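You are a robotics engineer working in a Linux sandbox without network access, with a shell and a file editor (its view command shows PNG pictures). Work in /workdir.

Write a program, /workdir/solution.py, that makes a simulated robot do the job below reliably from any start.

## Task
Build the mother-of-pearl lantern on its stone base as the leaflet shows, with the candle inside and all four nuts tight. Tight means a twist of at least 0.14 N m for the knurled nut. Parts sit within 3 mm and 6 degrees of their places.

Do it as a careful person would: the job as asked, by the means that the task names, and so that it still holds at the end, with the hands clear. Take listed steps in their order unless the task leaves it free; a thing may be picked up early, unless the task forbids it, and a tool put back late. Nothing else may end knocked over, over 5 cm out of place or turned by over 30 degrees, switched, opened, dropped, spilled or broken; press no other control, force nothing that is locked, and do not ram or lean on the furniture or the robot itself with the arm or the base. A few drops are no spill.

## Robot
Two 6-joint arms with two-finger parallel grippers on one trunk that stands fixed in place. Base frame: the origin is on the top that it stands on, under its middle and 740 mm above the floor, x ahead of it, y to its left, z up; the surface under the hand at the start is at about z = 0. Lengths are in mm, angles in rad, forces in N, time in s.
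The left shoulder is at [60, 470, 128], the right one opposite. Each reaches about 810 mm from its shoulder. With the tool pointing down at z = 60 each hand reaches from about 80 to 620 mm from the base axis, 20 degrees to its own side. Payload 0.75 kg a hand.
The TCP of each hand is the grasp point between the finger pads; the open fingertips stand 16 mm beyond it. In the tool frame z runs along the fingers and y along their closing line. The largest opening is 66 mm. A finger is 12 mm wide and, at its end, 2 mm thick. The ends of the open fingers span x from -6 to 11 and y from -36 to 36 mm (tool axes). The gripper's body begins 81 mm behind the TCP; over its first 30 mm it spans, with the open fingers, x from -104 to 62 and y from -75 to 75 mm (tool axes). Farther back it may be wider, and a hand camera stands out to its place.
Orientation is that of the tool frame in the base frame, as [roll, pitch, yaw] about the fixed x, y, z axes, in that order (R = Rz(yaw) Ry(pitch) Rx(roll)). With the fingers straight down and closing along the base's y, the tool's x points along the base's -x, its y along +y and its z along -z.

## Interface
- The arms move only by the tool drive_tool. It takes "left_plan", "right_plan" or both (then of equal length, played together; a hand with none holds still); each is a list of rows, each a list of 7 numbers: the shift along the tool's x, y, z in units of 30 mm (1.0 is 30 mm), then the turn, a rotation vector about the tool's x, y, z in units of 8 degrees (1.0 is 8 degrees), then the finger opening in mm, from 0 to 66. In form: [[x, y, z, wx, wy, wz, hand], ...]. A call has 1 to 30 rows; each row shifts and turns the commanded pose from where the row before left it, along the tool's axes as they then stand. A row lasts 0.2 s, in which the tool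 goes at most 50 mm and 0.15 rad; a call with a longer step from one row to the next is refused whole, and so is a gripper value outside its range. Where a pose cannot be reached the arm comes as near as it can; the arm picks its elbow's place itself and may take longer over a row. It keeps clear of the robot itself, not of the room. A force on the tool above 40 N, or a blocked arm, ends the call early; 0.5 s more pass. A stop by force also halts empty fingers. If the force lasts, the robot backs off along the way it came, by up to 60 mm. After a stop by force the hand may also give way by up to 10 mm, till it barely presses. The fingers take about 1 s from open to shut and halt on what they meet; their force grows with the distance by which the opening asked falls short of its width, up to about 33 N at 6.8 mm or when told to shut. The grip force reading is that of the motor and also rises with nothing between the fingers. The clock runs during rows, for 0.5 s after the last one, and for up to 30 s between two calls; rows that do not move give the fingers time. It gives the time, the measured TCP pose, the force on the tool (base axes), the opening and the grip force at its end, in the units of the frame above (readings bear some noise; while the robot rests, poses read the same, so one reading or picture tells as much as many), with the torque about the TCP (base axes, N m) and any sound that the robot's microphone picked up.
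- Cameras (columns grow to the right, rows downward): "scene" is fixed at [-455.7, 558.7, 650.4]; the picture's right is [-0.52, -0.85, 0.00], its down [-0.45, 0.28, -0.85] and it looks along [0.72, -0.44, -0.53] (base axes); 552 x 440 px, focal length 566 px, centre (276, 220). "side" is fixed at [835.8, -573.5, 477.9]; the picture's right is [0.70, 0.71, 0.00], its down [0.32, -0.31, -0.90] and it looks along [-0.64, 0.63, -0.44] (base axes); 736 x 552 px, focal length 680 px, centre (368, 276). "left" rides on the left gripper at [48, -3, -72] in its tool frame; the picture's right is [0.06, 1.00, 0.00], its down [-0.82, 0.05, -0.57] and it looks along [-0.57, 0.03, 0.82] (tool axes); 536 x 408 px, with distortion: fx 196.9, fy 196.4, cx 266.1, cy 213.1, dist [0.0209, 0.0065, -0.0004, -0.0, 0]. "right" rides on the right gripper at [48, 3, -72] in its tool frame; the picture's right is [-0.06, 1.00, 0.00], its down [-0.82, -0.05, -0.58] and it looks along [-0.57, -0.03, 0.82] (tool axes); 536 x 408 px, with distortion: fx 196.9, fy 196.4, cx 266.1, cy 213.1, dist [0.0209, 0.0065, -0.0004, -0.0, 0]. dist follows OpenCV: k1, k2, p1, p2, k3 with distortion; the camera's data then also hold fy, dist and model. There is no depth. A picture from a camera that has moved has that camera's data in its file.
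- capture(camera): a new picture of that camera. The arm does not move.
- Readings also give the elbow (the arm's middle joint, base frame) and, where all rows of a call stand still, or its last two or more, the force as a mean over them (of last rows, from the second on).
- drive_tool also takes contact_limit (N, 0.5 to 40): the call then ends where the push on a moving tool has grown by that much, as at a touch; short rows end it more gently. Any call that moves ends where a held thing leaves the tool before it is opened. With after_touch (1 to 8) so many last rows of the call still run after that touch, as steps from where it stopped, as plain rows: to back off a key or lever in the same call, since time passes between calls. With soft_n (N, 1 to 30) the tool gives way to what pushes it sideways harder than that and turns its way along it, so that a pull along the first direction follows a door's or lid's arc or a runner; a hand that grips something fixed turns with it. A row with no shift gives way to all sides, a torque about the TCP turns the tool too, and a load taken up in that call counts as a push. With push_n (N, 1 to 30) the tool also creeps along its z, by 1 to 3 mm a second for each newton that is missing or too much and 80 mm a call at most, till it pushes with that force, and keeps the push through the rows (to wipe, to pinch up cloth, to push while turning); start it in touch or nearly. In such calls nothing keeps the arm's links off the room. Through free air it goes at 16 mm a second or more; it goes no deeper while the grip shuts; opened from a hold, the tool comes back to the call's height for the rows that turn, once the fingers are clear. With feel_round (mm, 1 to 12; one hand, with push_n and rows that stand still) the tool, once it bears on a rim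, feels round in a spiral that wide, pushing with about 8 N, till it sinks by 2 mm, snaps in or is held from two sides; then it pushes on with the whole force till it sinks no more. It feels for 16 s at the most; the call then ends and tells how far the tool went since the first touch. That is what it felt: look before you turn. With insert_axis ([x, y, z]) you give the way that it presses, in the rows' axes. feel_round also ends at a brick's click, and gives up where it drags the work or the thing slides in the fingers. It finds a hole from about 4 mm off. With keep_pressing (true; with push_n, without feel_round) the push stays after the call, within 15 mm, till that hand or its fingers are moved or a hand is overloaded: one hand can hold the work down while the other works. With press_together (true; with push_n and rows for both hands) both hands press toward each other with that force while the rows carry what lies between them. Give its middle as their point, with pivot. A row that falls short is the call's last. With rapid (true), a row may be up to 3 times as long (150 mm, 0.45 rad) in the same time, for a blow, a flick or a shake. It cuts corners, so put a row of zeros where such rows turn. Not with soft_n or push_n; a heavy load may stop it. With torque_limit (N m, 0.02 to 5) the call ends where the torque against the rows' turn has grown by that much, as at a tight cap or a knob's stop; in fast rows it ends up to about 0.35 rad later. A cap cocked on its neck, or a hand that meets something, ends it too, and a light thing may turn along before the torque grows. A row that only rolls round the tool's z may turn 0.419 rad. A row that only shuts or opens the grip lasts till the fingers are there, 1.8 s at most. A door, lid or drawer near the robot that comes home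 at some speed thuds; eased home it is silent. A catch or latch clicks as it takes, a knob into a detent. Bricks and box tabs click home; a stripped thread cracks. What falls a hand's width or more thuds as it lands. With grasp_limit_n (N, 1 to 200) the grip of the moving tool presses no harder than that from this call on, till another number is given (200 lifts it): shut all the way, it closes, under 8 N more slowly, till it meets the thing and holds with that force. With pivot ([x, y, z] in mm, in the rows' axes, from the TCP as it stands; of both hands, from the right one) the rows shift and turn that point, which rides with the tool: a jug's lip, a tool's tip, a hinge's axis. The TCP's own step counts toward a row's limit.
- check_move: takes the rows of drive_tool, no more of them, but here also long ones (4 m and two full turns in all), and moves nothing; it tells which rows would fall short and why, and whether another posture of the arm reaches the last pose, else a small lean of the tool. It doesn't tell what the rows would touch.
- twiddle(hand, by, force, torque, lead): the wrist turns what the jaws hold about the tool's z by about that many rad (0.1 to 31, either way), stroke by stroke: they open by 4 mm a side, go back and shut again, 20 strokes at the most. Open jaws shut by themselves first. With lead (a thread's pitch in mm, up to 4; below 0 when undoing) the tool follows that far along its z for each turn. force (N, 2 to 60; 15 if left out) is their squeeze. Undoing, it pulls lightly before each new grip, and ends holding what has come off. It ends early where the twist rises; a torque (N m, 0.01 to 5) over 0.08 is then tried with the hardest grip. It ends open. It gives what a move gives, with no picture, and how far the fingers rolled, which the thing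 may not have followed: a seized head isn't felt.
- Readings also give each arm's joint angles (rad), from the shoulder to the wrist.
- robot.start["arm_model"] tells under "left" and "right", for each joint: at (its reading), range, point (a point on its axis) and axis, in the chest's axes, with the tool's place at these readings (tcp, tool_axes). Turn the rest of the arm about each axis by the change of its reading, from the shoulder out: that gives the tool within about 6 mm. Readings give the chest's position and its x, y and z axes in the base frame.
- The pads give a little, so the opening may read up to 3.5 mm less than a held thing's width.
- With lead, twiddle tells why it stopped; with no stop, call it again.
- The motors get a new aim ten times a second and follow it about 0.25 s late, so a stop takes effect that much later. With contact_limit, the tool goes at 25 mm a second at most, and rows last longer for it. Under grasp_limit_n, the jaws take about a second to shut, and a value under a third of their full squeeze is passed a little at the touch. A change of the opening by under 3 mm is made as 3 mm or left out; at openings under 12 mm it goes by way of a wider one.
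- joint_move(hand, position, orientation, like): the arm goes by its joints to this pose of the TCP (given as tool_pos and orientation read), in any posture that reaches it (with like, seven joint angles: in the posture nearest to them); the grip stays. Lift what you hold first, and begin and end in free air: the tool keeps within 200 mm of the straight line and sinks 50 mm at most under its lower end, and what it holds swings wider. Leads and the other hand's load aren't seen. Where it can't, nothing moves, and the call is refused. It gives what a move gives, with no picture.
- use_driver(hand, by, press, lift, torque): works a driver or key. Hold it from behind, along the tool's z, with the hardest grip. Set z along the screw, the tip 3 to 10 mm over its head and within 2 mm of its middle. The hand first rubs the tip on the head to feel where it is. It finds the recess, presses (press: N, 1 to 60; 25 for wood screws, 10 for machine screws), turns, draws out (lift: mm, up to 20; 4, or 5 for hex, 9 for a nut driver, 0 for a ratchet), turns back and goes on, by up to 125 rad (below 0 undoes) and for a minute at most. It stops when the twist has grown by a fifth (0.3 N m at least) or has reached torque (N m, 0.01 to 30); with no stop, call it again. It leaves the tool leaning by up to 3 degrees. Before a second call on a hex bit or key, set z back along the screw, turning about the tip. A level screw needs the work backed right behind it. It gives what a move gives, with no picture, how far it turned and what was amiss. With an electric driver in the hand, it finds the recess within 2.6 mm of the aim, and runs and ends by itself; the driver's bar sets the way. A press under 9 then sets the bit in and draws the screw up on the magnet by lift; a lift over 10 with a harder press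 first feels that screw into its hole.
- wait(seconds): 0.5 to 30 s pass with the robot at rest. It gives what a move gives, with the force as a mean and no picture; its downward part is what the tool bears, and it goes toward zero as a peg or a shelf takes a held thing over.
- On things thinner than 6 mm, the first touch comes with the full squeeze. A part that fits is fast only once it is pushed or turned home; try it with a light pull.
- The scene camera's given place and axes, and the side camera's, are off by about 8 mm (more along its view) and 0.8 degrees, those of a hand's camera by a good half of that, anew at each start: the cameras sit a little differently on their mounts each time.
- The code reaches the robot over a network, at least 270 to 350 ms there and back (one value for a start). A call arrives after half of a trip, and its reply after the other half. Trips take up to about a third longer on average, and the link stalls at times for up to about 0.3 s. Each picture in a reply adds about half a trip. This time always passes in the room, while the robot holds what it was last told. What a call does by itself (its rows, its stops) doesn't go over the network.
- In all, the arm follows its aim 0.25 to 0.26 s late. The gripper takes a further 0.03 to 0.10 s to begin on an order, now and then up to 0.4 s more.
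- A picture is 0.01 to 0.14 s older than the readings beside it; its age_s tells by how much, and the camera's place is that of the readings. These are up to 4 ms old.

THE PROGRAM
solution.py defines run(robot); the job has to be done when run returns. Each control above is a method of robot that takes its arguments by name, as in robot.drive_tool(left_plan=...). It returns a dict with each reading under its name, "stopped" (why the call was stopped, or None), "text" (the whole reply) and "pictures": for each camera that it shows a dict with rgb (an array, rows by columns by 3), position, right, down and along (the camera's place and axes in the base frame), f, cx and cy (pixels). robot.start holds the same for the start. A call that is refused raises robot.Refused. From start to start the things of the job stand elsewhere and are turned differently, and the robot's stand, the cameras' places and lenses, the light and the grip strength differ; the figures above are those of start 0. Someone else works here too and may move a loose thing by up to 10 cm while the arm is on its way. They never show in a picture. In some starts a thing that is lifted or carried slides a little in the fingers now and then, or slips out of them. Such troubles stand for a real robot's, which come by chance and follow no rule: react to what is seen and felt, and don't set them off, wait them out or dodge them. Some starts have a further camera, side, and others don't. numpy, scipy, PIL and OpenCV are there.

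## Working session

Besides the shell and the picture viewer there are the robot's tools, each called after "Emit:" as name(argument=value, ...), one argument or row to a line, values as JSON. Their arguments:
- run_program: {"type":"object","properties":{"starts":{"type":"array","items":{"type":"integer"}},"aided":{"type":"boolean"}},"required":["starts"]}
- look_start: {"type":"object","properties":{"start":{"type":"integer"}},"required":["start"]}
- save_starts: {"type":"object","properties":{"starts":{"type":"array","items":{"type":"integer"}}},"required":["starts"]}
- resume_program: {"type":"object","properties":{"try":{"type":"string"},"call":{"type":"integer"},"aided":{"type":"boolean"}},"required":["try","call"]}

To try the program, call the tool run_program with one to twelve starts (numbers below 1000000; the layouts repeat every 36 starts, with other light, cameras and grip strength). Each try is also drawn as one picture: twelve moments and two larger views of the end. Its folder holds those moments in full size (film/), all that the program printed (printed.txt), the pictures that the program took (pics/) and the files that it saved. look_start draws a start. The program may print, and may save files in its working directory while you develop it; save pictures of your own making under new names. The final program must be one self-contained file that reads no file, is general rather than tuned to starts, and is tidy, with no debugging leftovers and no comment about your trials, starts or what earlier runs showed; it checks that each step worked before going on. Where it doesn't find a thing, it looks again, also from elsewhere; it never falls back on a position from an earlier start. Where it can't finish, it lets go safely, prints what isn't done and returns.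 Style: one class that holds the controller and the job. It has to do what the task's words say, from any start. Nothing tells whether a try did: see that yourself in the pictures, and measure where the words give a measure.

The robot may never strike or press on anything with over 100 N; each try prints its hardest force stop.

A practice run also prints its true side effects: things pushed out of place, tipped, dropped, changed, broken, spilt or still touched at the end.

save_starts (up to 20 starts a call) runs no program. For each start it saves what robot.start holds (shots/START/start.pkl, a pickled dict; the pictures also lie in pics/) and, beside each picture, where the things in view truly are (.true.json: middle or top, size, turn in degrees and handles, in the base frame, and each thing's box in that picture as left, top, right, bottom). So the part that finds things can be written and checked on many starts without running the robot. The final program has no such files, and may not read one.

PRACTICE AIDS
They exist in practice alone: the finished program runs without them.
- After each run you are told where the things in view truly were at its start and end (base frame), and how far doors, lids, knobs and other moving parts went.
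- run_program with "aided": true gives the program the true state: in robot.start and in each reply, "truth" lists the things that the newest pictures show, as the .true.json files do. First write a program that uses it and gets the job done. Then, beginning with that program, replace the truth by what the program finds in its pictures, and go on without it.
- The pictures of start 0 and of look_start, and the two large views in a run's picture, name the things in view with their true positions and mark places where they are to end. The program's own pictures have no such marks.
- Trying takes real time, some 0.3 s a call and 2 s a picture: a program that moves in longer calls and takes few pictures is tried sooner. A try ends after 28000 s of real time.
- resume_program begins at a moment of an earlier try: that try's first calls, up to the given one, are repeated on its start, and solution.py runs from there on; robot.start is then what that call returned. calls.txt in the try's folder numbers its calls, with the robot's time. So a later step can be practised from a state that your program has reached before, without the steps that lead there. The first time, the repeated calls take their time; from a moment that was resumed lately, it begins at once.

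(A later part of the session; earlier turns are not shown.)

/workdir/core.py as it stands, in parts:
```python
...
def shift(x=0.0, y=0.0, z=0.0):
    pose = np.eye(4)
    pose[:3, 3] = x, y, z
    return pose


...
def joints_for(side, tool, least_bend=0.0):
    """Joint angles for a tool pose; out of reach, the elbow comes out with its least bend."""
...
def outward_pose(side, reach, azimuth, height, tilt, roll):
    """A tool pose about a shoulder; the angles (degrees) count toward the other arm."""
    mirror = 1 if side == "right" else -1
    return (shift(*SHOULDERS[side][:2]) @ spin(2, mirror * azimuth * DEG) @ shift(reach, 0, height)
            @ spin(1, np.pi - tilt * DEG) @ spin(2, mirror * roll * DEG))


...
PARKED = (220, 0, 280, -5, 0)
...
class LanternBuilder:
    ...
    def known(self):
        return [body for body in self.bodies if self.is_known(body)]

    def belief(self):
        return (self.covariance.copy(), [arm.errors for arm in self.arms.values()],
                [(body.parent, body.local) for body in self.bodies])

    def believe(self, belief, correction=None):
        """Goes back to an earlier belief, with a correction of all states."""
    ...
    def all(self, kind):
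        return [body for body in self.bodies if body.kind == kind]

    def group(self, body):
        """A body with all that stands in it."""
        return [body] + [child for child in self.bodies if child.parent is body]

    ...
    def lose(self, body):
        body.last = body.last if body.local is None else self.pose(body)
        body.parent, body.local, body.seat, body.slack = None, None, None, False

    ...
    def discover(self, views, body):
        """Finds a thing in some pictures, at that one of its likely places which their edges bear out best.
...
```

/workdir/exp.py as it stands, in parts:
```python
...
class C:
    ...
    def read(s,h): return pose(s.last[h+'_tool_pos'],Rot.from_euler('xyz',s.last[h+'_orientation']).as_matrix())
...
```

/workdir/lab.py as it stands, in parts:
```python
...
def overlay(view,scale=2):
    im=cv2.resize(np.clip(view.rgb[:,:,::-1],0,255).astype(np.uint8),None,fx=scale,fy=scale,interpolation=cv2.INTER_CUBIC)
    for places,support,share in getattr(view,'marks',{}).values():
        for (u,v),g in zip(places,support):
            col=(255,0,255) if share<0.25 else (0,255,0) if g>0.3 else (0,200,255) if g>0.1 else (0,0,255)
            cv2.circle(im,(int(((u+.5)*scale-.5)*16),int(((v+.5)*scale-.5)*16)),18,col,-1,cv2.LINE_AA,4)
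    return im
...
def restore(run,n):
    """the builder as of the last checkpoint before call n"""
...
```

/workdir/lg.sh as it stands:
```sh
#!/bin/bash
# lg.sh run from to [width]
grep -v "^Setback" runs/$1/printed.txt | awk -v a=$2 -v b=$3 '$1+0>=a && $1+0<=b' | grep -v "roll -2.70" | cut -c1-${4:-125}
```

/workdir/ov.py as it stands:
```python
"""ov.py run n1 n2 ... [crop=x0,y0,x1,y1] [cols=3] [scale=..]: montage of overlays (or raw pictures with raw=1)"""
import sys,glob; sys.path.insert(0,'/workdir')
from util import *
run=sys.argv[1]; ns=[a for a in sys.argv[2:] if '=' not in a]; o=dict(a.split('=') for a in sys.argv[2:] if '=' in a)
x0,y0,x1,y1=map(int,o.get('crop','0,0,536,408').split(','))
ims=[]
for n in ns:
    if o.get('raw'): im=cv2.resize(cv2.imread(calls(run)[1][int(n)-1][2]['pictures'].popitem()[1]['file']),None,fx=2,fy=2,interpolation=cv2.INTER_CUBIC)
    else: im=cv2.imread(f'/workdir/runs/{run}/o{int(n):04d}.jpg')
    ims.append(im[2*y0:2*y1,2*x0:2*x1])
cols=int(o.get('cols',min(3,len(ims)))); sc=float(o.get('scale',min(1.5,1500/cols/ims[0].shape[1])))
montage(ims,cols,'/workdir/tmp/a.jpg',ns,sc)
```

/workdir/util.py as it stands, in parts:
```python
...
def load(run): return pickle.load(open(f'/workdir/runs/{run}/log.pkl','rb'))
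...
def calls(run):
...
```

```bash
cd /workdir; ./lg.sh 035_start254 806 840 200 | grep roll; python ov.py 035_start254 810 814 817 823 827 830 832 836 842 crop=130,40,400,300 cols=3; python - <<'E'
import sys; sys.path.insert(0,'/workdir')
from util import *
st,cs=calls('035_start254')
for n in range(806,840):
    c=cs[n-1]; r=c[2]
    if isinstance(r,dict) and 'right_tool_pos' in r and c[0]!='capture': print(n,c[0],r['right_tool_pos'],r['right_ft_force'],r['right_opening'],r['stopped'] and r['stopped'][:60], r.get('sound'))
E
```

```text
 811   roll 2.70 -> 2.693 20.3 [9.3, 12.1, 4.0] twist 0.07 
 824   roll 2.70 -> 2.695 20.5 [5.0, 5.1, -3.0] twist 0.07 
807 drive_tool [320.9, -98.0, 179.4] [12.5, 17.3, 4.6] 20.3 None None
809 drive_tool [320.7, -98.8, 174.2] [10.0, 12.1, 8.4] 20.3 None None
811 drive_tool [320.6, -99.0, 173.5] [9.3, 12.1, 4.0] 20.3 None None
812 drive_tool [316.6, -97.1, 180.3] [-15.1, -16.7, -25.9] 20.5 None None
814 drive_tool [317.6, -97.7, 179.5] [4.1, 2.7, -3.6] 20.5 None None
815 drive_tool [320.4, -100.6, 177.1] [-0.7, -4.9, -9.1] 20.3 None None
816 drive_tool [315.5, -99.0, 181.2] [-8.1, -12.7, -23.5] 20.3 None None
818 drive_tool [315.3, -98.5, 181.7] [-8.7, -9.1, -20.4] 20.5 None None
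820 drive_tool [320.5, -99.5, 178.4] [-12.9, -17.1, -18.5] 20.5 None None
822 drive_tool [322.1, -101.3, 176.3] [12.8, 13.4, 7.6] 20.5 None None
824 drive_tool [322.0, -101.7, 175.4] [5.0, 5.1, -3.0] 20.5 None None
825 drive_tool [319.5, -99.2, 183.0] [-15.2, -18.2, -25.6] 20.6 None None
827 drive_tool [320.1, -99.3, 183.0] [2.2, 1.1, -5.6] 20.6 None None
828 drive_tool [324.0, -101.8, 180.5] [-2.1, -6.8, -11.1] 20.5 None None
829 drive_tool [317.7, -100.1, 186.3] [-12.8, -14.9, -25.1] 20.6 None None
831 drive_tool [325.2, -101.9, 181.3] [-11.5, -18.1, -15.9] 20.5 None None
833 drive_tool [325.6, -100.6, 182.3] [-14.1, -17.7, -22.5] 20.5 None None
834 joint_move [325.7, -100.3, 182.5] [-14.0, -17.6, -21.4] 20.5 None None
835 drive_tool [338.1, -23.4, 196.0] [-7.9, -27.7, -15.9] 20.6 None None
837 joint_move [338.2, -23.0, 196.0] [-7.5, -26.5, -14.6] 20.6 None None
838 drive_tool [250.1, -35.0, 218.2] [-2.0, -23.6, -17.4] 20.6 stopped in row 10 (right hand): the force on the tool passed None
839 joint_move [251.1, -35.2, 217.6] [1.0, -3.4, -7.1] 20.6 None None[ WARN:0@0.014] global loadsave.cpp:275 findDecoder imread_('/workdir/runs/035_start254/o0814.jpg'): can't open/read file: check file path/integrity
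Traceback (most recent call last):
  File "/workdir/ov.py", line 10, in <module>
    ims.append(im[2*y0:2*y1,2*x0:2*x1])
               ~~^^^^^^^^^^^^^^^^^^^^^
TypeError: 'NoneType' object is not subscriptable
```

View /workdir/tmp/a.jpg

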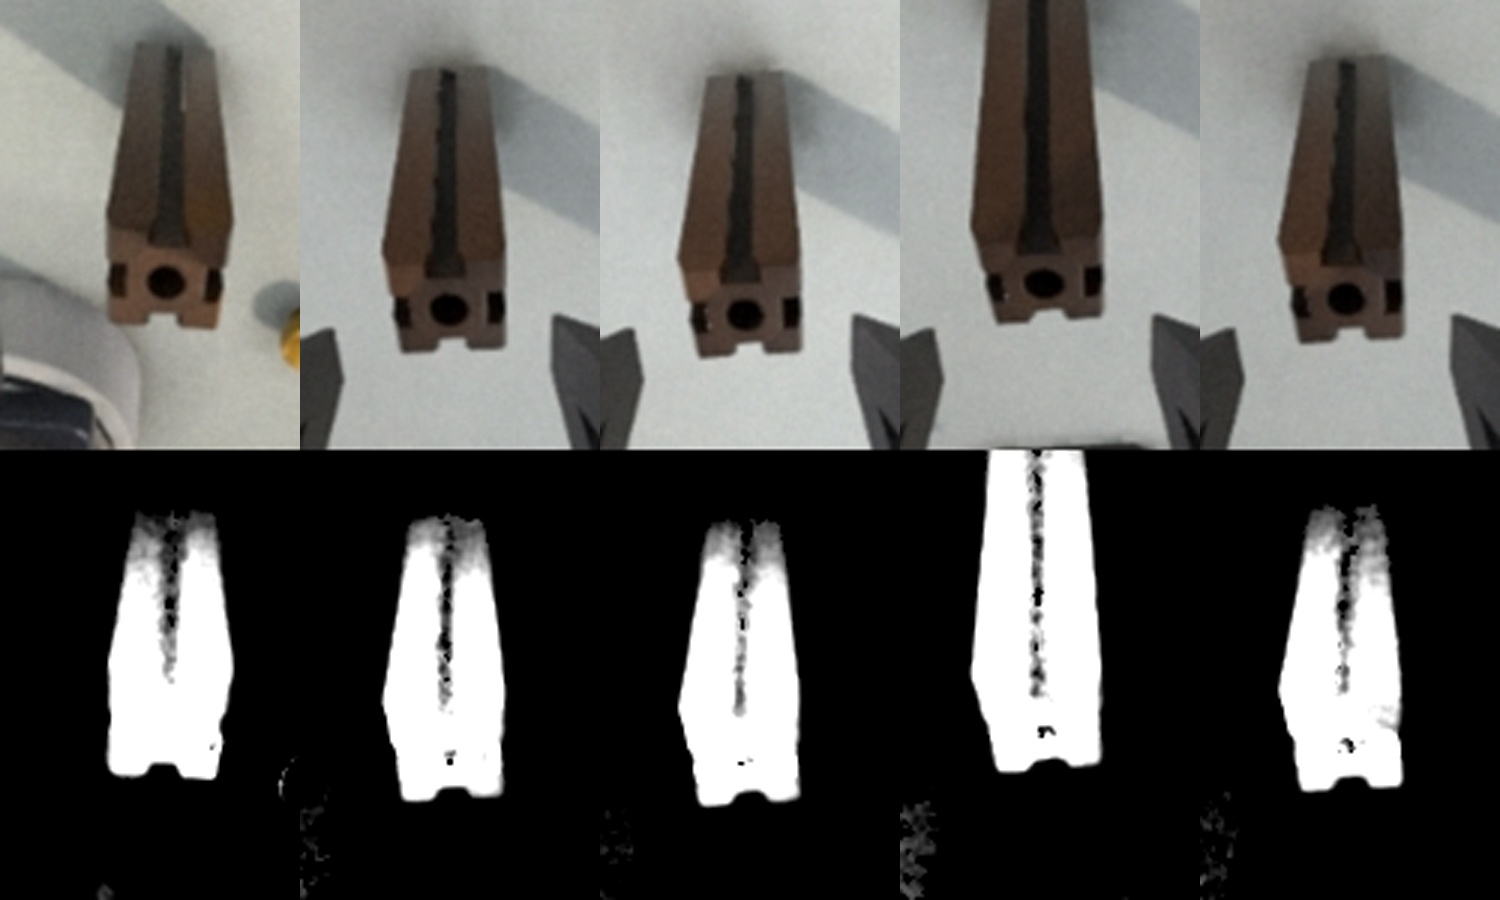

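```bash
cd /workdir; ls runs/035_start254/o08[0-4]*.jpg | sed 's/.*o0//; s/.jpg//' | tr '\n' ' '; python ov.py 035_start254 810 813 817 823 826 830 832 836 843 crop=100,20,440,300 cols=3 || true
```

```text
800 803 806 808 810 813 817 819 821 823 826 830 832 836 843 846 
```

View /workdir/tmp/a.jpg

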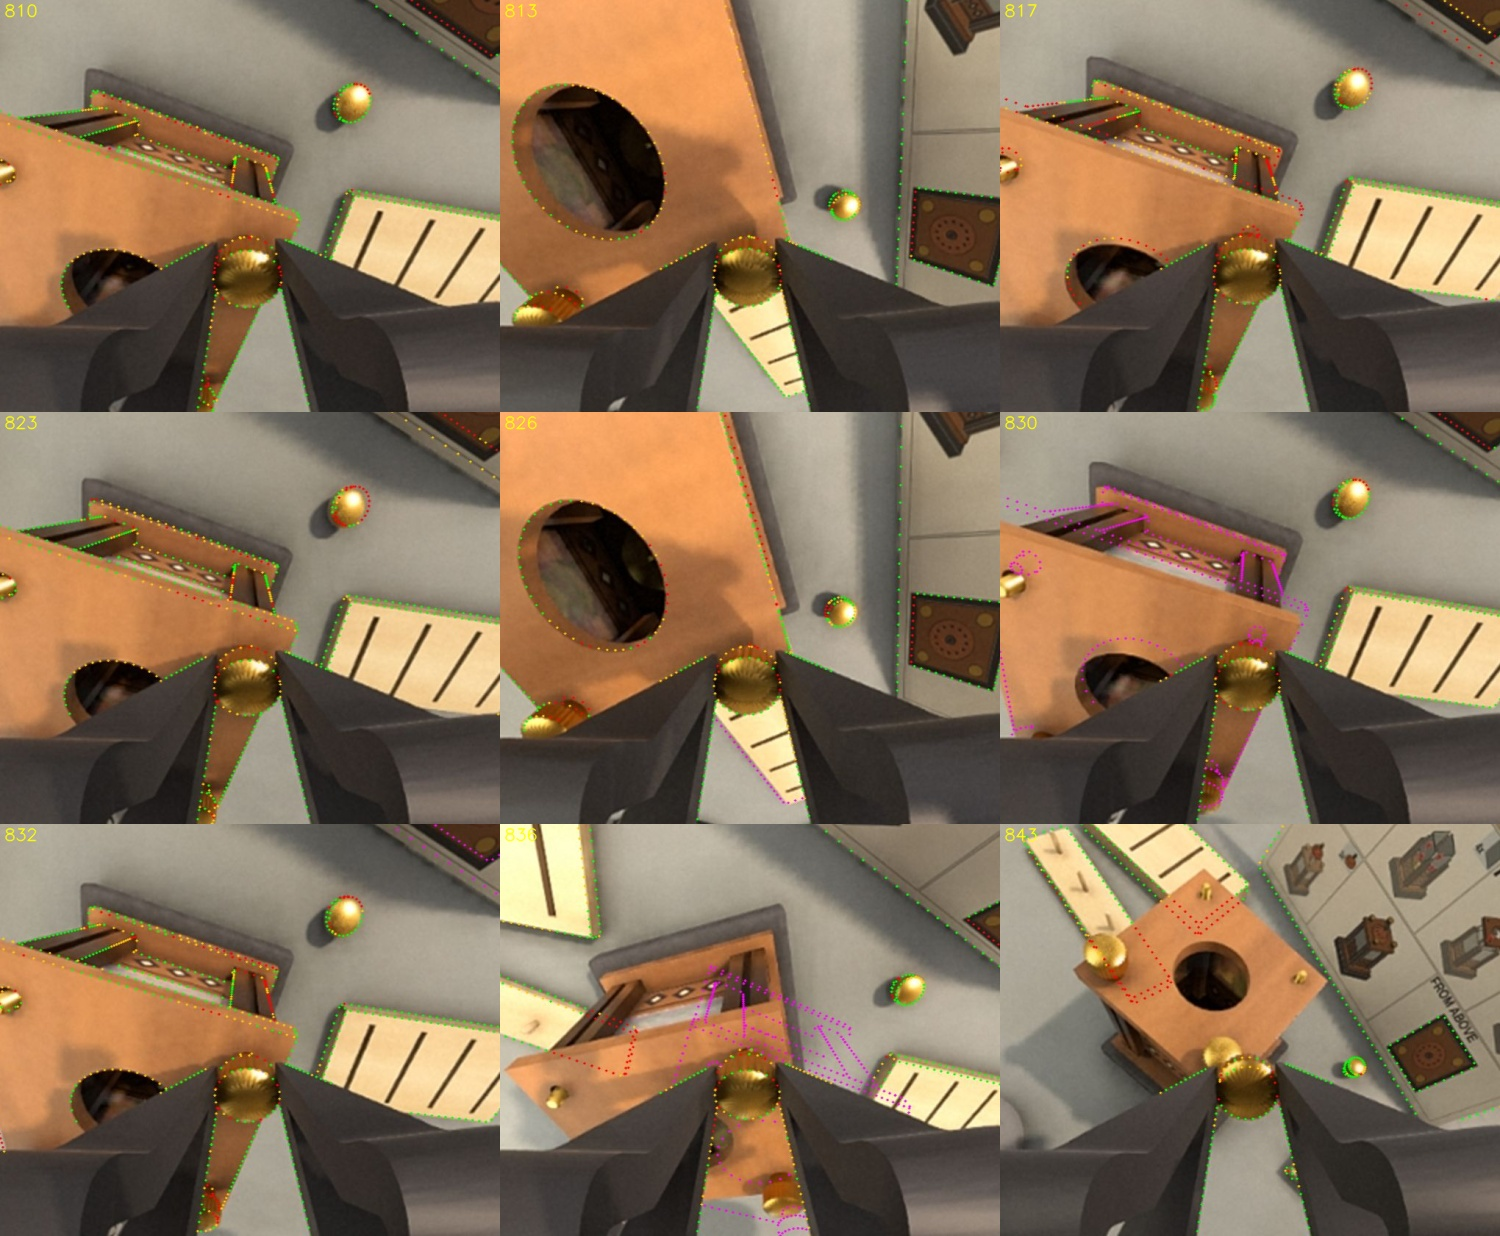

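```bash
cd /workdir; cat > tmp/pulls.py <<'E'
import sys,re,glob; sys.path.insert(0,'/workdir')
from util import *
import numpy as np
rows=[]
for d in sorted(glob.glob('/workdir/runs/0[23]*_start*')):
    run=d.split('/')[-1]
    if int(run[:3]) not in (24,26,28,29,33,35): continue
    L=open(d+'/printed.txt').read().splitlines()
    try: st,cs=calls(run)
    except Exception as e: print(run,e); continue
    for i,l in enumerate(L):
        m=re.match(r'\s*(\d+)\s+pulled \(([-\d. ]+)\|',l)
        if not m: continue
        n=int(m.group(1)); off=list(map(float,m.group(2).split()))
        side='right' if 'right_plan' in cs[n-1][1] else 'left'
        k=n-2
        while cs[k][0]!='capture': k-=1
        pull=cs[k-1][2]; before=cs[k-2][2]
        nxt=[x for x in L[i+1:i+4] if 'roll' not in x][0]
        pre=[x for x in L[i-4:i] if 'roll' not in x and 'STOP' not in x][-1]
        z0=re.search(r'\(([-\d. ]+)\|',pre)
        rows.append((run,n,side,off,float(z0.group(1).split()[2]) if z0 else -1,pull[side+'_ft_force'][2],pull[side+'_tool_pos'][2]-before[side+'_tool_pos'][2],nxt.strip()[:70]))
import pickle; pickle.dump(rows,open('/workdir/tmp/pulls.pkl','wb'))
acc=[r for r in rows if ' left ' in r[7]]; rej=[r for r in rows if ' left ' not in r[7]]
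print(len(acc),len(rej))
print('z',np.percentile([r[3][2] for r in acc],[0,5,25,50,75,90,95,99,100]).round(1))
print('F',np.percentile([r[5] for r in acc],[0,5,25,50,75,90,95,99,100]).round(1))
print('rise',np.percentile([r[6] for r in acc],[0,5,25,50,75,90,95,99,100]).round(1))
for r in rej: print(r[0],r[1],r[2][0],r[3],'from',r[4],'F',r[5],'rise %.1f'%r[6],r[7])
E
python tmp/pulls.py
```

```text
267 22
z [-3.7  4.3  5.1  5.7  6.3  6.8  7.2  7.9  8.4]
F [-25.4 -24.4 -22.8 -16.1 -14.  -12.3 -10.9  -7.    8.5]
rise [-1.1 -0.3  0.1  0.2  1.8  2.9  3.7  5.2  5.6]
024_start152 936 r [0.2, 1.8, 9.6] from 7.7 F -10.6 rise 1.8 939   to 16.5: (1.7 0.2 13.4 | 0.4 -4.9 -0.1) share 0.51 (0.0 -0.1 -0.
024_start153 983 r [0.7, 2.0, 12.1] from 7.7 F -8.1 rise 6.1 986   to 16.5: (-2.2 -0.5 16.9 | -0.1 0.8 -0.3) share 0.52 (-0.3 0.0 0
026_start172 786 r [0.9, 0.1, 8.7] from 6.4 F -24.3 rise 6.1 789   to 16.5: (1.9 -5.8 20.0 | -0.6 0.4 -0.6) share 0.57 (0.4 -0.0 -1
026_start175 876 r [-1.2, 0.3, 8.5] from 6.6 F -21.1 rise 5.3 879   to 16.5: (0.2 0.0 8.2 | -0.3 -0.2 -1.0) share 0.68 (0.1 -0.1 -3.
028_start194 836 r [0.3, 1.9, 9.0] from 6.3 F -24.1 rise 6.7 839   to 16.5: (-1.5 0.0 19.6 | -0.5 -1.7 0.2) share 0.68 (-0.2 -0.0 -
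028_start194 847 r [9.6, -1.2, 10.1] from 7.3 F -9.2 rise 7.2 850   to 16.5: (1.5 0.4 12.6 | -0.2 -1.2 -0.1) share 0.77 (2.2 0.2 -2.
028_start194 862 r [5.1, -4.9, 13.6] from 5.1 F -8.8 rise 7.3 865   to 16.5: (-0.3 1.0 16.0 | -0.1 -2.1 0.1) share 0.76 (-0.5 -0.0 0
028_start194 873 r [4.2, -3.5, 16.8] from 4.8 F -8.2 rise 9.4 876   to 16.5: (-0.1 1.4 17.0 | -0.1 1.0 0.0) share 0.77 (0.3 -0.0 -0.
028_start194 884 r [9.0, -5.8, 10.8] from 4.1 F -8.8 rise 8.1 887   to 16.5: (-0.6 1.1 19.5 | 0.3 -1.8 0.2) share 0.57 (-1.2 0.0 1.4
029_start223 894 r [0.6, 2.1, 10.5] from 6.0 F -24.2 rise 6.9 897   to 16.5: (1.3 -2.1 10.5 | -0.0 -1.2 0.1) share 0.61 (-0.0 -0.1 -
029_start223 907 r [-5.9, 5.4, 9.4] from 3.2 F -7.8 rise 7.7 910   to 16.5: (-0.7 -0.6 16.3 | 0.1 -0.3 0.2) share 0.68 (-0.1 0.0 -0
033_start228 783 l [1.9, -1.1, 9.9] from 7.0 F -22.2 rise 4.9 786   to 16.5: (-1.9 -0.2 14.6 | 0.2 0.6 0.0) share 0.55 (-0.4 0.1 -2.
033_start228 794 l [1.5, -0.1, 9.3] from 6.7 F -22.1 rise 4.1 797   to 16.5: (-0.5 1.3 13.6 | 0.3 -0.0 0.1) share 0.55 (-0.2 0.0 -3.
033_start228 1174 l [2.3, -0.6, 8.5] from 6.5 F -23.6 rise 5.0 1177   to 16.5: (-0.1 0.2 7.6 | 0.5 -1.5 -0.2) share 0.66 (-0.4 -0.0 -
033_start229 907 r [0.2, -0.7, 10.8] from 7.3 F -8.0 rise 5.3 910   to 16.5: (-2.1 -1.2 15.5 | -0.3 -0.6 -0.3) share 0.59 (-1.1 -0.1
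033_start232 630 r [-1.3, -0.1, 8.5] from 6.6 F -25.2 rise 4.6 633   to 16.5: (-0.1 0.1 7.1 | 0.2 -0.1 -0.5) share 0.60 (-0.3 -0.0 -3
033_start237 1159 l [4.7, -3.7, 18.0] from 8.5 F -4.0 rise 4.6 1162   to 16.5: (-0.6 0.4 20.2 | 0.6 1.1 -0.0) share 0.49 (-0.0 0.2 0.
033_start238 1091 r [-0.1, -0.5, 11.8] from 6.7 F -27.0 rise 8.1 1094   to 16.5: (1.5 -1.5 9.7 | 0.1 0.7 0.5) share 0.44 (0.1 0.1 -2.0 
035_start254 814 r [1.7, 1.0, 9.8] from 6.8 F -25.9 rise 6.8 817   to 16.5: (2.3 -1.2 10.1 | 0.4 -0.3 0.1) share 0.49 (0.2 0.2 -1.6
035_start254 827 r [0.6, 2.4, 11.0] from 6.7 F -25.6 rise 7.6 830   to 16.5: (2.6 -3.0 15.5 | -0.1 0.6 -0.0) share 0.47 (-0.3 0.0 -1
035_start254 911 r [2.2, 1.7, 16.3] from 6.8 F -9.7 rise 10.3 914   to 16.5: (1.9 0.0 18.5 | 0.2 -10.5 0.2) share 0.60 (-3.2 0.1 -0.
035_start257 857 r [0.2, 0.4, 11.3] from 7.1 F -10.5 rise 6.5 860   to 16.5: (-1.9 0.7 15.9 | -0.1 0.8 -0.0) share 0.58 (0.0 0.1 -0.
```

```bash
cd /workdir; cat > tmp/pulls2.py <<'E'
import sys,re,glob,pickle; sys.path.insert(0,'/workdir')
from util import *
import numpy as np
rows=pickle.load(open('/workdir/tmp/pulls.pkl','rb'))
acc=[r for r in rows if ' left ' in r[7]]
free=[];out=[]
byrun={}
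for r in acc: byrun.setdefault(r[0],[]).append(r)
for run,rs in byrun.items():
    st,cs=calls(run)
    for r in rs:
        n,side=r[1],r[2]
        # the withdraw after the release
        k=n
        while cs[k][0]!='capture': k+=1
        w=cs[k-1][2]; free.append(w[side+'_ft_force'][2]); out.append((w[side+'_ft_force'][2],run,n,r[5],r[6],r[3][2]))
print('free lift',np.percentile(free,[0,1,5,25,50,75,95,100]).round(1))
print(sorted(out)[:6])
a=np.array([o[3:] for o in out])
for lo,hi in ((-2,0.6),(0.6,1.5),(1.5,2.5),(2.5,3.5),(3.5,9)):
    m=(a[:,1]>=lo)&(a[:,1]<hi); print('rise',lo,hi,m.sum(),'F',np.percentile(a[m,0],[0,10,50,90,100]).round(1),'z',np.percentile(a[m,2],[0,50,100]).round(1))
print([o for o in out if o[3]>-10])
E
python tmp/pulls2.py
```

```text
free lift [-13.  -12.3 -11.3  -9.7  -8.6  -7.6  -6.1   4.2]
[(-13.0, '033_start232', 978, -16.1, 0.19999999999998863, 5.7), (-12.6, '028_start186', 999, -14.0, 0.0, 6.7), (-12.5, '026_start168', 962, -16.5, 0.19999999999998863, 4.5), (-12.2, '024_start152', 953, -15.9, -0.20000000000001705, 5.8), (-11.9, '029_start222', 986, -16.6, 0.0, 6.7), (-11.8, '035_start257', 1005, -15.8, -0.09999999999999432, 7.5)]
rise -2 0.6 170 F [-24.  -17.5 -14.6 -11.8   8.5] z [-3.7  5.6  8. ]
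rise 0.6 1.5 16 F [-24.8 -24.2 -22.8 -18.5 -17.4] z [4.1 5.7 6.4]
rise 1.5 2.5 37 F [-24.7 -24.1 -23.1 -18.9  -7.5] z [4.2 5.6 7.9]
rise 2.5 3.5 28 F [-25.4 -24.9 -23.6 -21.8 -18.5] z [3.2 6.2 7.4]
rise 3.5 9 16 F [-25.3 -24.8 -24.2 -22.   -8.2] z [4.7 6.9 8.4]
[(-7.9, '024_start157', 864, -7.5, 2.3000000000000114, 7.9), (-9.9, '026_start166', 908, -9.9, 0.09999999999999432, 5.8), (-10.7, '026_start174', 747, -3.0, 0.0, 6.4), (-7.4, '028_start214', 727, -8.5, 0.09999999999999432, 5.9), (-8.5, '029_start218', 571, -9.9, 0.5999999999999943, 4.8), (-8.2, '033_start229', 920, -8.2, 3.700000000000017, 7.9), (-9.9, '033_start236', 882, -5.9, 0.09999999999999432, 5.9), (-11.0, '035_start251', 1157, 8.5, -0.10000000000002274, 7.1)]
```

```bash
cd /workdir; cat > tmp/pulls3.py <<'E'
import sys,re,glob,pickle; sys.path.insert(0,'/workdir')
from util import *
import numpy as np
rows=pickle.load(open('/workdir/tmp/pulls.pkl','rb'))
byrun={}
for r in rows:
    if r[0][:3] in('035','033'): byrun.setdefault(r[0],[]).append(r)
out=[]
for run,rs in byrun.items():
    st,cs=calls(run)
    for r in rs:
        n,side=r[1],r[2]
        k=n-2
        while cs[k][0]!='capture': k-=1
        if cs[k-1][0]!='drive_tool': continue
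        P=np.array(cs[k-1][1][side+'_plan']); sh=P[:,:3].sum(0)*30
        q0=np.array(cs[k-2][2][side+'_joint angles']); q1=np.array(cs[k-1][2][side+'_joint angles'])
        out.append((round(-sh[2],1),round(np.hypot(*sh[:2]),1),run[-3:],n,side[0],'F0',cs[k-2][2][side+'_ft_force'][2],'F',r[5],'rise',round(r[6],1),'q',q0[[1,3]].round(2).tolist(),'dq',((q1-q0)[[1,3,5]]*1e3).round().tolist()))
for o in sorted(out,key=lambda o:o[12][1])[::2]: print(*o)
E
python tmp/pulls3.py
```

```text
-0.0 0.0 238 1265 r F0 -10.8 F -10.0 rise 0.0 q [0.75, 0.6] dq [0.0, 0.0, 0.0]
-10.5 1.2 257 857 r F0 1.8 F -10.5 rise 6.5 q [0.71, 0.68] dq [12.0, -43.0, 33.0]
-9.5 1.5 229 1206 l F0 -1.4 F -13.3 rise 0.0 q [0.7, 0.7] dq [19.0, -35.0, 29.0]
-5.9 5.0 237 1159 l F0 7.2 F -4.0 rise 4.6 q [0.68, 0.7] dq [23.0, -58.0, 33.0]
-10.0 2.1 237 1174 l F0 -5.9 F -16.1 rise 0.3 q [0.68, 0.72] dq [28.0, -49.0, 42.0]
8.5 0.4 237 965 r F0 15.5 F -14.6 rise 0.1 q [0.68, 0.74] dq [31.0, -57.0, 47.0]
-2.7 1.4 243 835 r F0 4.3 F -15.0 rise 0.2 q [0.65, 0.78] dq [15.0, -29.0, 26.0]
-6.4 1.6 254 1046 r F0 -16.5 F -16.4 rise -0.6 q [0.65, 0.78] dq [17.0, -30.0, 25.0]
-10.0 2.8 252 820 l F0 8.1 F -13.3 rise 0.1 q [0.65, 0.79] dq [17.0, -34.0, 28.0]
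-10.1 2.2 227 1187 r F0 -2.7 F -15.9 rise -0.3 q [0.64, 0.8] dq [12.0, -23.0, 19.0]
-8.6 2.1 232 978 r F0 2.0 F -16.1 rise 0.2 q [0.64, 0.8] dq [14.0, -23.0, 21.0]
-11.3 1.5 257 1005 l F0 -0.4 F -15.8 rise -0.1 q [0.65, 0.8] dq [23.0, -42.0, 37.0]
-7.0 0.7 229 907 r F0 4.5 F -8.0 rise 5.3 q [0.63, 0.81] dq [7.0, -28.0, 25.0]
9.7 3.2 229 920 r F0 9.6 F -8.2 rise 3.7 q [0.62, 0.83] dq [12.0, -35.0, 28.0]
-6.9 4.2 234 1076 l F0 4.4 F -13.6 rise 0.0 q [0.6, 0.86] dq [16.0, -28.0, 26.0]
-7.0 2.0 235 738 r F0 -2.9 F -14.8 rise 0.1 q [0.6, 0.87] dq [11.0, -21.0, 17.0]
9.6 1.5 255 733 r F0 8.6 F -15.2 rise 0.2 q [0.6, 0.88] dq [14.0, -24.0, 24.0]
-4.4 1.1 238 925 r F0 0.2 F -16.6 rise 0.2 q [0.56, 0.93] dq [12.0, -21.0, 27.0]
-6.2 2.6 251 994 r F0 7.8 F -14.3 rise 0.0 q [0.54, 0.96] dq [19.0, -31.0, 33.0]
12.1 2.5 244 774 r F0 14.0 F -13.4 rise 0.1 q [0.51, 1.03] dq [14.0, -23.0, 23.0]
12.8 2.4 227 859 r F0 -4.4 F -23.4 rise 2.4 q [0.47, 1.08] dq [0.0, -7.0, 21.0]
14.7 2.8 251 744 r F0 13.5 F -13.4 rise 0.1 q [0.46, 1.1] dq [8.0, -14.0, 18.0]
12.8 0.2 233 628 l F0 -2.2 F -24.1 rise 3.2 q [0.46, 1.11] dq [0.0, -13.0, 19.0]
13.0 3.6 237 786 l F0 7.8 F -15.6 rise 0.3 q [0.44, 1.12] dq [12.0, -19.0, 21.0]
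12.9 1.1 232 821 l F0 -2.3 F -24.3 rise 1.6 q [0.44, 1.13] dq [0.0, -6.0, 14.0]
12.2 1.4 236 596 r F0 12.0 F -12.9 rise 0.1 q [0.44, 1.14] dq [5.0, -10.0, 11.0]
13.0 2.7 243 629 r F0 2.9 F -14.6 rise 0.2 q [0.44, 1.14] dq [15.0, -24.0, 26.0]
12.1 1.1 252 726 l F0 6.7 F -13.4 rise 0.1 q [0.44, 1.14] dq [18.0, -29.0, 31.0]
14.1 1.0 232 630 r F0 -4.7 F -25.2 rise 4.6 q [0.43, 1.16] dq [0.0, -17.0, 22.0]
11.7 1.6 257 670 r F0 8.0 F -13.0 rise 0.1 q [0.43, 1.16] dq [14.0, -22.0, 26.0]
12.3 2.7 234 619 l F0 5.2 F -13.7 rise 0.1 q [0.41, 1.2] dq [12.0, -20.0, 21.0]
16.0 1.2 255 1016 r F0 2.4 F -24.0 rise 4.2 q [0.38, 1.22] dq [0.0, -12.0, 30.0]
13.1 3.3 228 808 l F0 14.0 F -15.1 rise 0.0 q [0.36, 1.24] dq [16.0, -23.0, 26.0]
12.6 1.5 235 943 r F0 4.6 F -12.9 rise 0.2 q [0.37, 1.25] dq [19.0, -28.0, 33.0]
29.3 2.7 256 935 r F0 5.5 F -20.7 rise 0.9 q [0.38, 1.25] dq [12.0, -21.0, 28.0]
12.3 1.7 247 754 r F0 -3.7 F -21.0 rise 1.9 q [0.35, 1.28] dq [0.0, -7.0, 23.0]
17.1 4.6 254 827 r F0 -3.0 F -25.6 rise 7.6 q [0.33, 1.3] dq [0.0, -26.0, 26.0]
26.9 4.7 255 639 r F0 1.6 F -22.9 rise 2.2 q [0.33, 1.31] dq [3.0, -14.0, 25.0]
29.2 1.3 230 612 r F0 10.7 F -21.4 rise 1.4 q [0.33, 1.32] dq [0.0, -5.0, 21.0]
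26.0 1.5 228 618 l F0 12.0 F -24.7 rise 2.0 q [0.3, 1.35] dq [2.0, -9.0, 24.0]
26.0 1.0 235 1029 r F0 12.4 F -22.0 rise 1.8 q [0.29, 1.38] dq [3.0, -14.0, 26.0]
29.6 2.0 251 853 r F0 3.7 F -23.9 rise 1.5 q [0.26, 1.41] dq [4.0, -10.0, 23.0]
27.4 3.1 244 881 r F0 14.8 F -23.4 rise 1.8 q [0.2, 1.51] dq [0.0, -7.0, 16.0]
25.3 2.0 227 690 r F0 15.2 F -23.6 rise 1.5 q [0.18, 1.52] dq [0.0, -5.0, 13.0]
28.0 1.5 230 771 r F0 9.6 F -24.1 rise 2.8 q [0.14, 1.58] dq [0.0, -8.0, 17.0]
24.6 0.5 235 831 r F0 7.5 F -22.9 rise 3.8 q [0.14, 1.58] dq [0.0, -14.0, 21.0]
26.2 1.9 228 794 l F0 13.6 F -22.1 rise 4.1 q [0.12, 1.6] dq [0.0, -14.0, 23.0]
25.8 2.5 253 766 r F0 6.2 F -23.2 rise 1.9 q [0.12, 1.62] dq [0.0, -5.0, 12.0]
14.7 4.2 228 1185 l F0 -2.6 F -24.1 rise 5.2 q [0.07, 1.67] dq [0.0, -18.0, 22.0]
```

```bash
cd /workdir; cat dev.py | head -90; ls runs/035_start244/ck*.pkl | sed 's/.*ck//' | tr '\n' ' ' | cut -c1-300
```

```text
# ---- development only ----
import pickle as _pickle, time as _time, os as _os, traceback as _tb
np.set_printoptions(suppress=True, linewidth=200, precision=2)
class _Recorder:
    def __init__(self, robot):
        self._r = robot; self.Refused = robot.Refused; self.start = robot.start; self.calls = []; self.n0 = 0
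    def __getattr__(self, name):
        def call(**kw):
            try:
                out = getattr(self._r, name)(**kw)
            except self.Refused as e:
                self.calls.append((name, kw, 'REFUSED ' + str(e))); raise
            slim = dict(out); slim['pictures'] = {c: {k: v for k, v in p.items() if k != 'rgb'} for c, p in out.get('pictures', {}).items()}
            self.calls.append((name, kw, slim))
            return out
        return call
_moves = []
def _n(s): return s.robot.n0 + len(s.robot.calls)
def _note(s, *a): print('%4d' % _n(s), *a, flush=True)
def _trace(s, view, bodies, edges, match, share):
    if not hasattr(view, 'marks'): view.marks = {}
    view.marks[getattr(bodies[0], 'name', 'f')] = (edges.places, match.support, share)
def _keep(s, view):
    im = cv2.resize(np.clip(view.rgb[:, :, ::-1], 0, 255).astype(np.uint8), None, fx=2, fy=2, interpolation=cv2.INTER_CUBIC)
    for places, support, share in getattr(view, 'marks', {}).values():
        for (u, v), g in zip(places, support):
            col = (255, 0, 255) if share < 0.25 else (0, 255, 0) if g > 0.3 else (0, 200, 255) if g > 0.1 else (0, 0, 255)
            cv2.circle(im, (int(((u + .5) * 2 - .5) * 16), int(((v + .5) * 2 - .5) * 16)), 18, col, -1, cv2.LINE_AA, 4)
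    cv2.imwrite('o%04d.jpg' % _n(s), im, [cv2.IMWRITE_JPEG_QUALITY, 80])
def _tally(s, arm, start, path, learn):
    _moves.append(dict(n=_n(s), side=arm.side, start=start, path=np.array(path), end=arm.joints, aim=arm.aim, way=arm.way, leads=arm.leads.copy(), learn=learn, held=arm.held and arm.held.kind))
def _show(s, T):
    d = step_of(T); return '(%.1f %.1f %.1f | %.1f %.1f %.1f)' % (*d[:3], *(d[3:] / DEG))
def _describe(s, h):
    s.note('LEAVE' if h.arm.held else 'TAKE', (h.arm.held or h.station.part).name, h.arm.side, 'tilt %.0f' % np.degrees(np.arctan2(h.grasp.tool[0, 2], -h.grasp.tool[2, 2])),
           '%s seat %s q %s cost %.1f drop %d' % (s.place_of(h.station)[:3, 3].round(), h.station.seat, s.joints_to(h.arm, s.place_of(h.station) @ h.like @ h.grasp.tool).round(2), h.cost, h.drop))
def _checkpoint(s, kind):
    d = {k: v for k, v in s.__dict__.items() if k != 'robot'}
    _pickle.dump(d, open('ck%04d.pkl' % _n(s), 'wb'))
for _k, _v in dict(note=_note, trace=_trace, keep=_keep, tally=_tally, show=_show, describe=_describe, checkpoint=_checkpoint).items(): setattr(LanternBuilder, _k, _v)
def _resume(robot, path):
    s = LanternBuilder.__new__(LanternBuilder); s.__dict__.update(_pickle.load(open(path, 'rb'))); s.robot = robot
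    robot.n0 = int(path[-8:-4])
    for b in s.bodies: b.form = SHAPES[b.kind]; b.__dict__.setdefault('slack', False); b.__dict__.setdefault('rank', 0); b.__dict__.setdefault('tried', [])
    s.__dict__.setdefault('middle',s.base.local[1,3]); s.__dict__.setdefault('middle_doubt',0)
    for a in s.arms.values(): a.__dict__.setdefault('goal',a.joints); a.__dict__.setdefault('beyond',np.zeros(6))
    for a in s.arms.values(): a.__dict__.setdefault('table',(0.08,0.02,5.1))
    s.__dict__.setdefault('stands', []); s.__dict__.setdefault('setbacks', 0)
    return s
_run = run
def main(robot): _run(robot)
def run(robot):
    rec = _Recorder(robot)
    try:
        main(rec)
    except Exception:
        print(_tb.format_exc()[-400:])
    finally:
        _pickle.dump((robot.start, rec.calls), open('calls.pkl', 'wb')); _pickle.dump(_moves, open('moves.pkl', 'wb'))
        print('calls', len(rec.calls), 'cpu %.0f' % _time.process_time(), ' ' * 1500)
0054.pkl 0068.pkl 0078.pkl 0089.pkl 0100.pkl 0111.pkl 0122.pkl 0130.pkl 0143.pkl 0151.pkl 0167.pkl 0175.pkl 0193.pkl 0201.pkl 0212.pkl 0223.pkl 0239.pkl 0249.pkl 0259.pkl 0270.pkl 0290.pkl 0302.pkl 0327.pkl 0337.pkl 0365.pkl 0378.pkl 0405.pkl 0416.pkl 0440.pkl 0453.pkl 0477.pkl 0487.pkl 0511.pkl 052
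```

```bash
cd /workdir; cat > tmp/p244b.py <<'E'
import sys; sys.path.insert(0,'/workdir')
from lab import *
def pic(run,n):
    p=json.load(open(f'/workdir/runs/{run}/pics/{n}.json')); p['rgb']=cv2.imread(f'/workdir/runs/{run}/pics/{n}.png')[:,:,::-1].copy(); return p
run='034_start244'
L=restore('035_start244',213)
post=L.all('post')[2]
views=[]
class R:
    n0=0; calls=[]
    def capture(s,camera): return {'pictures':{camera:s.p}}
L.robot=R()
kept=[]
L.keep=lambda v: kept.append(v)
def look(n,op):
    side=n.split('_')[1]; L.robot.p=pic(run,n); a=L.arms[side]; a.opening=op; a.travelled=[]; return L.look(a)
L.lose(post); post.last=shift(60,100,0)
for n in L.all('nut'): L.lose(n)
vs=[look(n,66) for n in ('284_left','287_left','291_left')]
print(L.discover(vs,post))
L.arms['left'].joints=joints_for('left',outward_pose('left',*PARKED))
b=L.belief()
ims=[]
for n in ('278_right','308_right','391_right'):
    L.believe(b); v=look(n,36); print(n,post.share,[(x.name,round(x.group_share,2)) for x in L.known() if x.parent is None and x.group_share is not None])
    ims.append(overlay(v)[:500,:1072])
cv2.imwrite('/workdir/tmp/a.jpg',np.vstack(ims))
E
python tmp/p244b.py
```

```text
   0 discover post 3 [ 62. 118.   0.] [0. 0. 1.] rank 0 [0.33, 0.32, 0.31]
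   0 discover post 3 [ 59. 120.   0.] [0. 0. 1.] rank 0 [0.49, 0.41, 0.42]
   0 discover post 3 [ 59. 120.   0.] [0. 0. 1.] rank 0 [0.6, 0.55, 0.45]
   0 discover post 3 [ 59. 120.   0.] [0. 0. 1.] rank 0 [0.61, 0.58, 0.45]
   0 discover post 3 [ 59. 120.   0.] [0. 0. 1.] rank 0 [0.6, 0.58, 0.45]
True
278_right 0.6751181085275421 [('post rack 1', np.float64(0.32)), ('panel rack 1', np.float64(0.58)), ('post 3', np.float64(0.68))]
308_right 0.6760390034166093 [('post rack 1', np.float64(0.34)), ('panel rack 1', np.float64(0.59)), ('post 3', np.float64(0.68))]
391_right 0.6351897372023576 [('post rack 1', np.float64(0.31)), ('panel rack 1', np.float64(0.58)), ('post 3', np.float64(0.64))]
```

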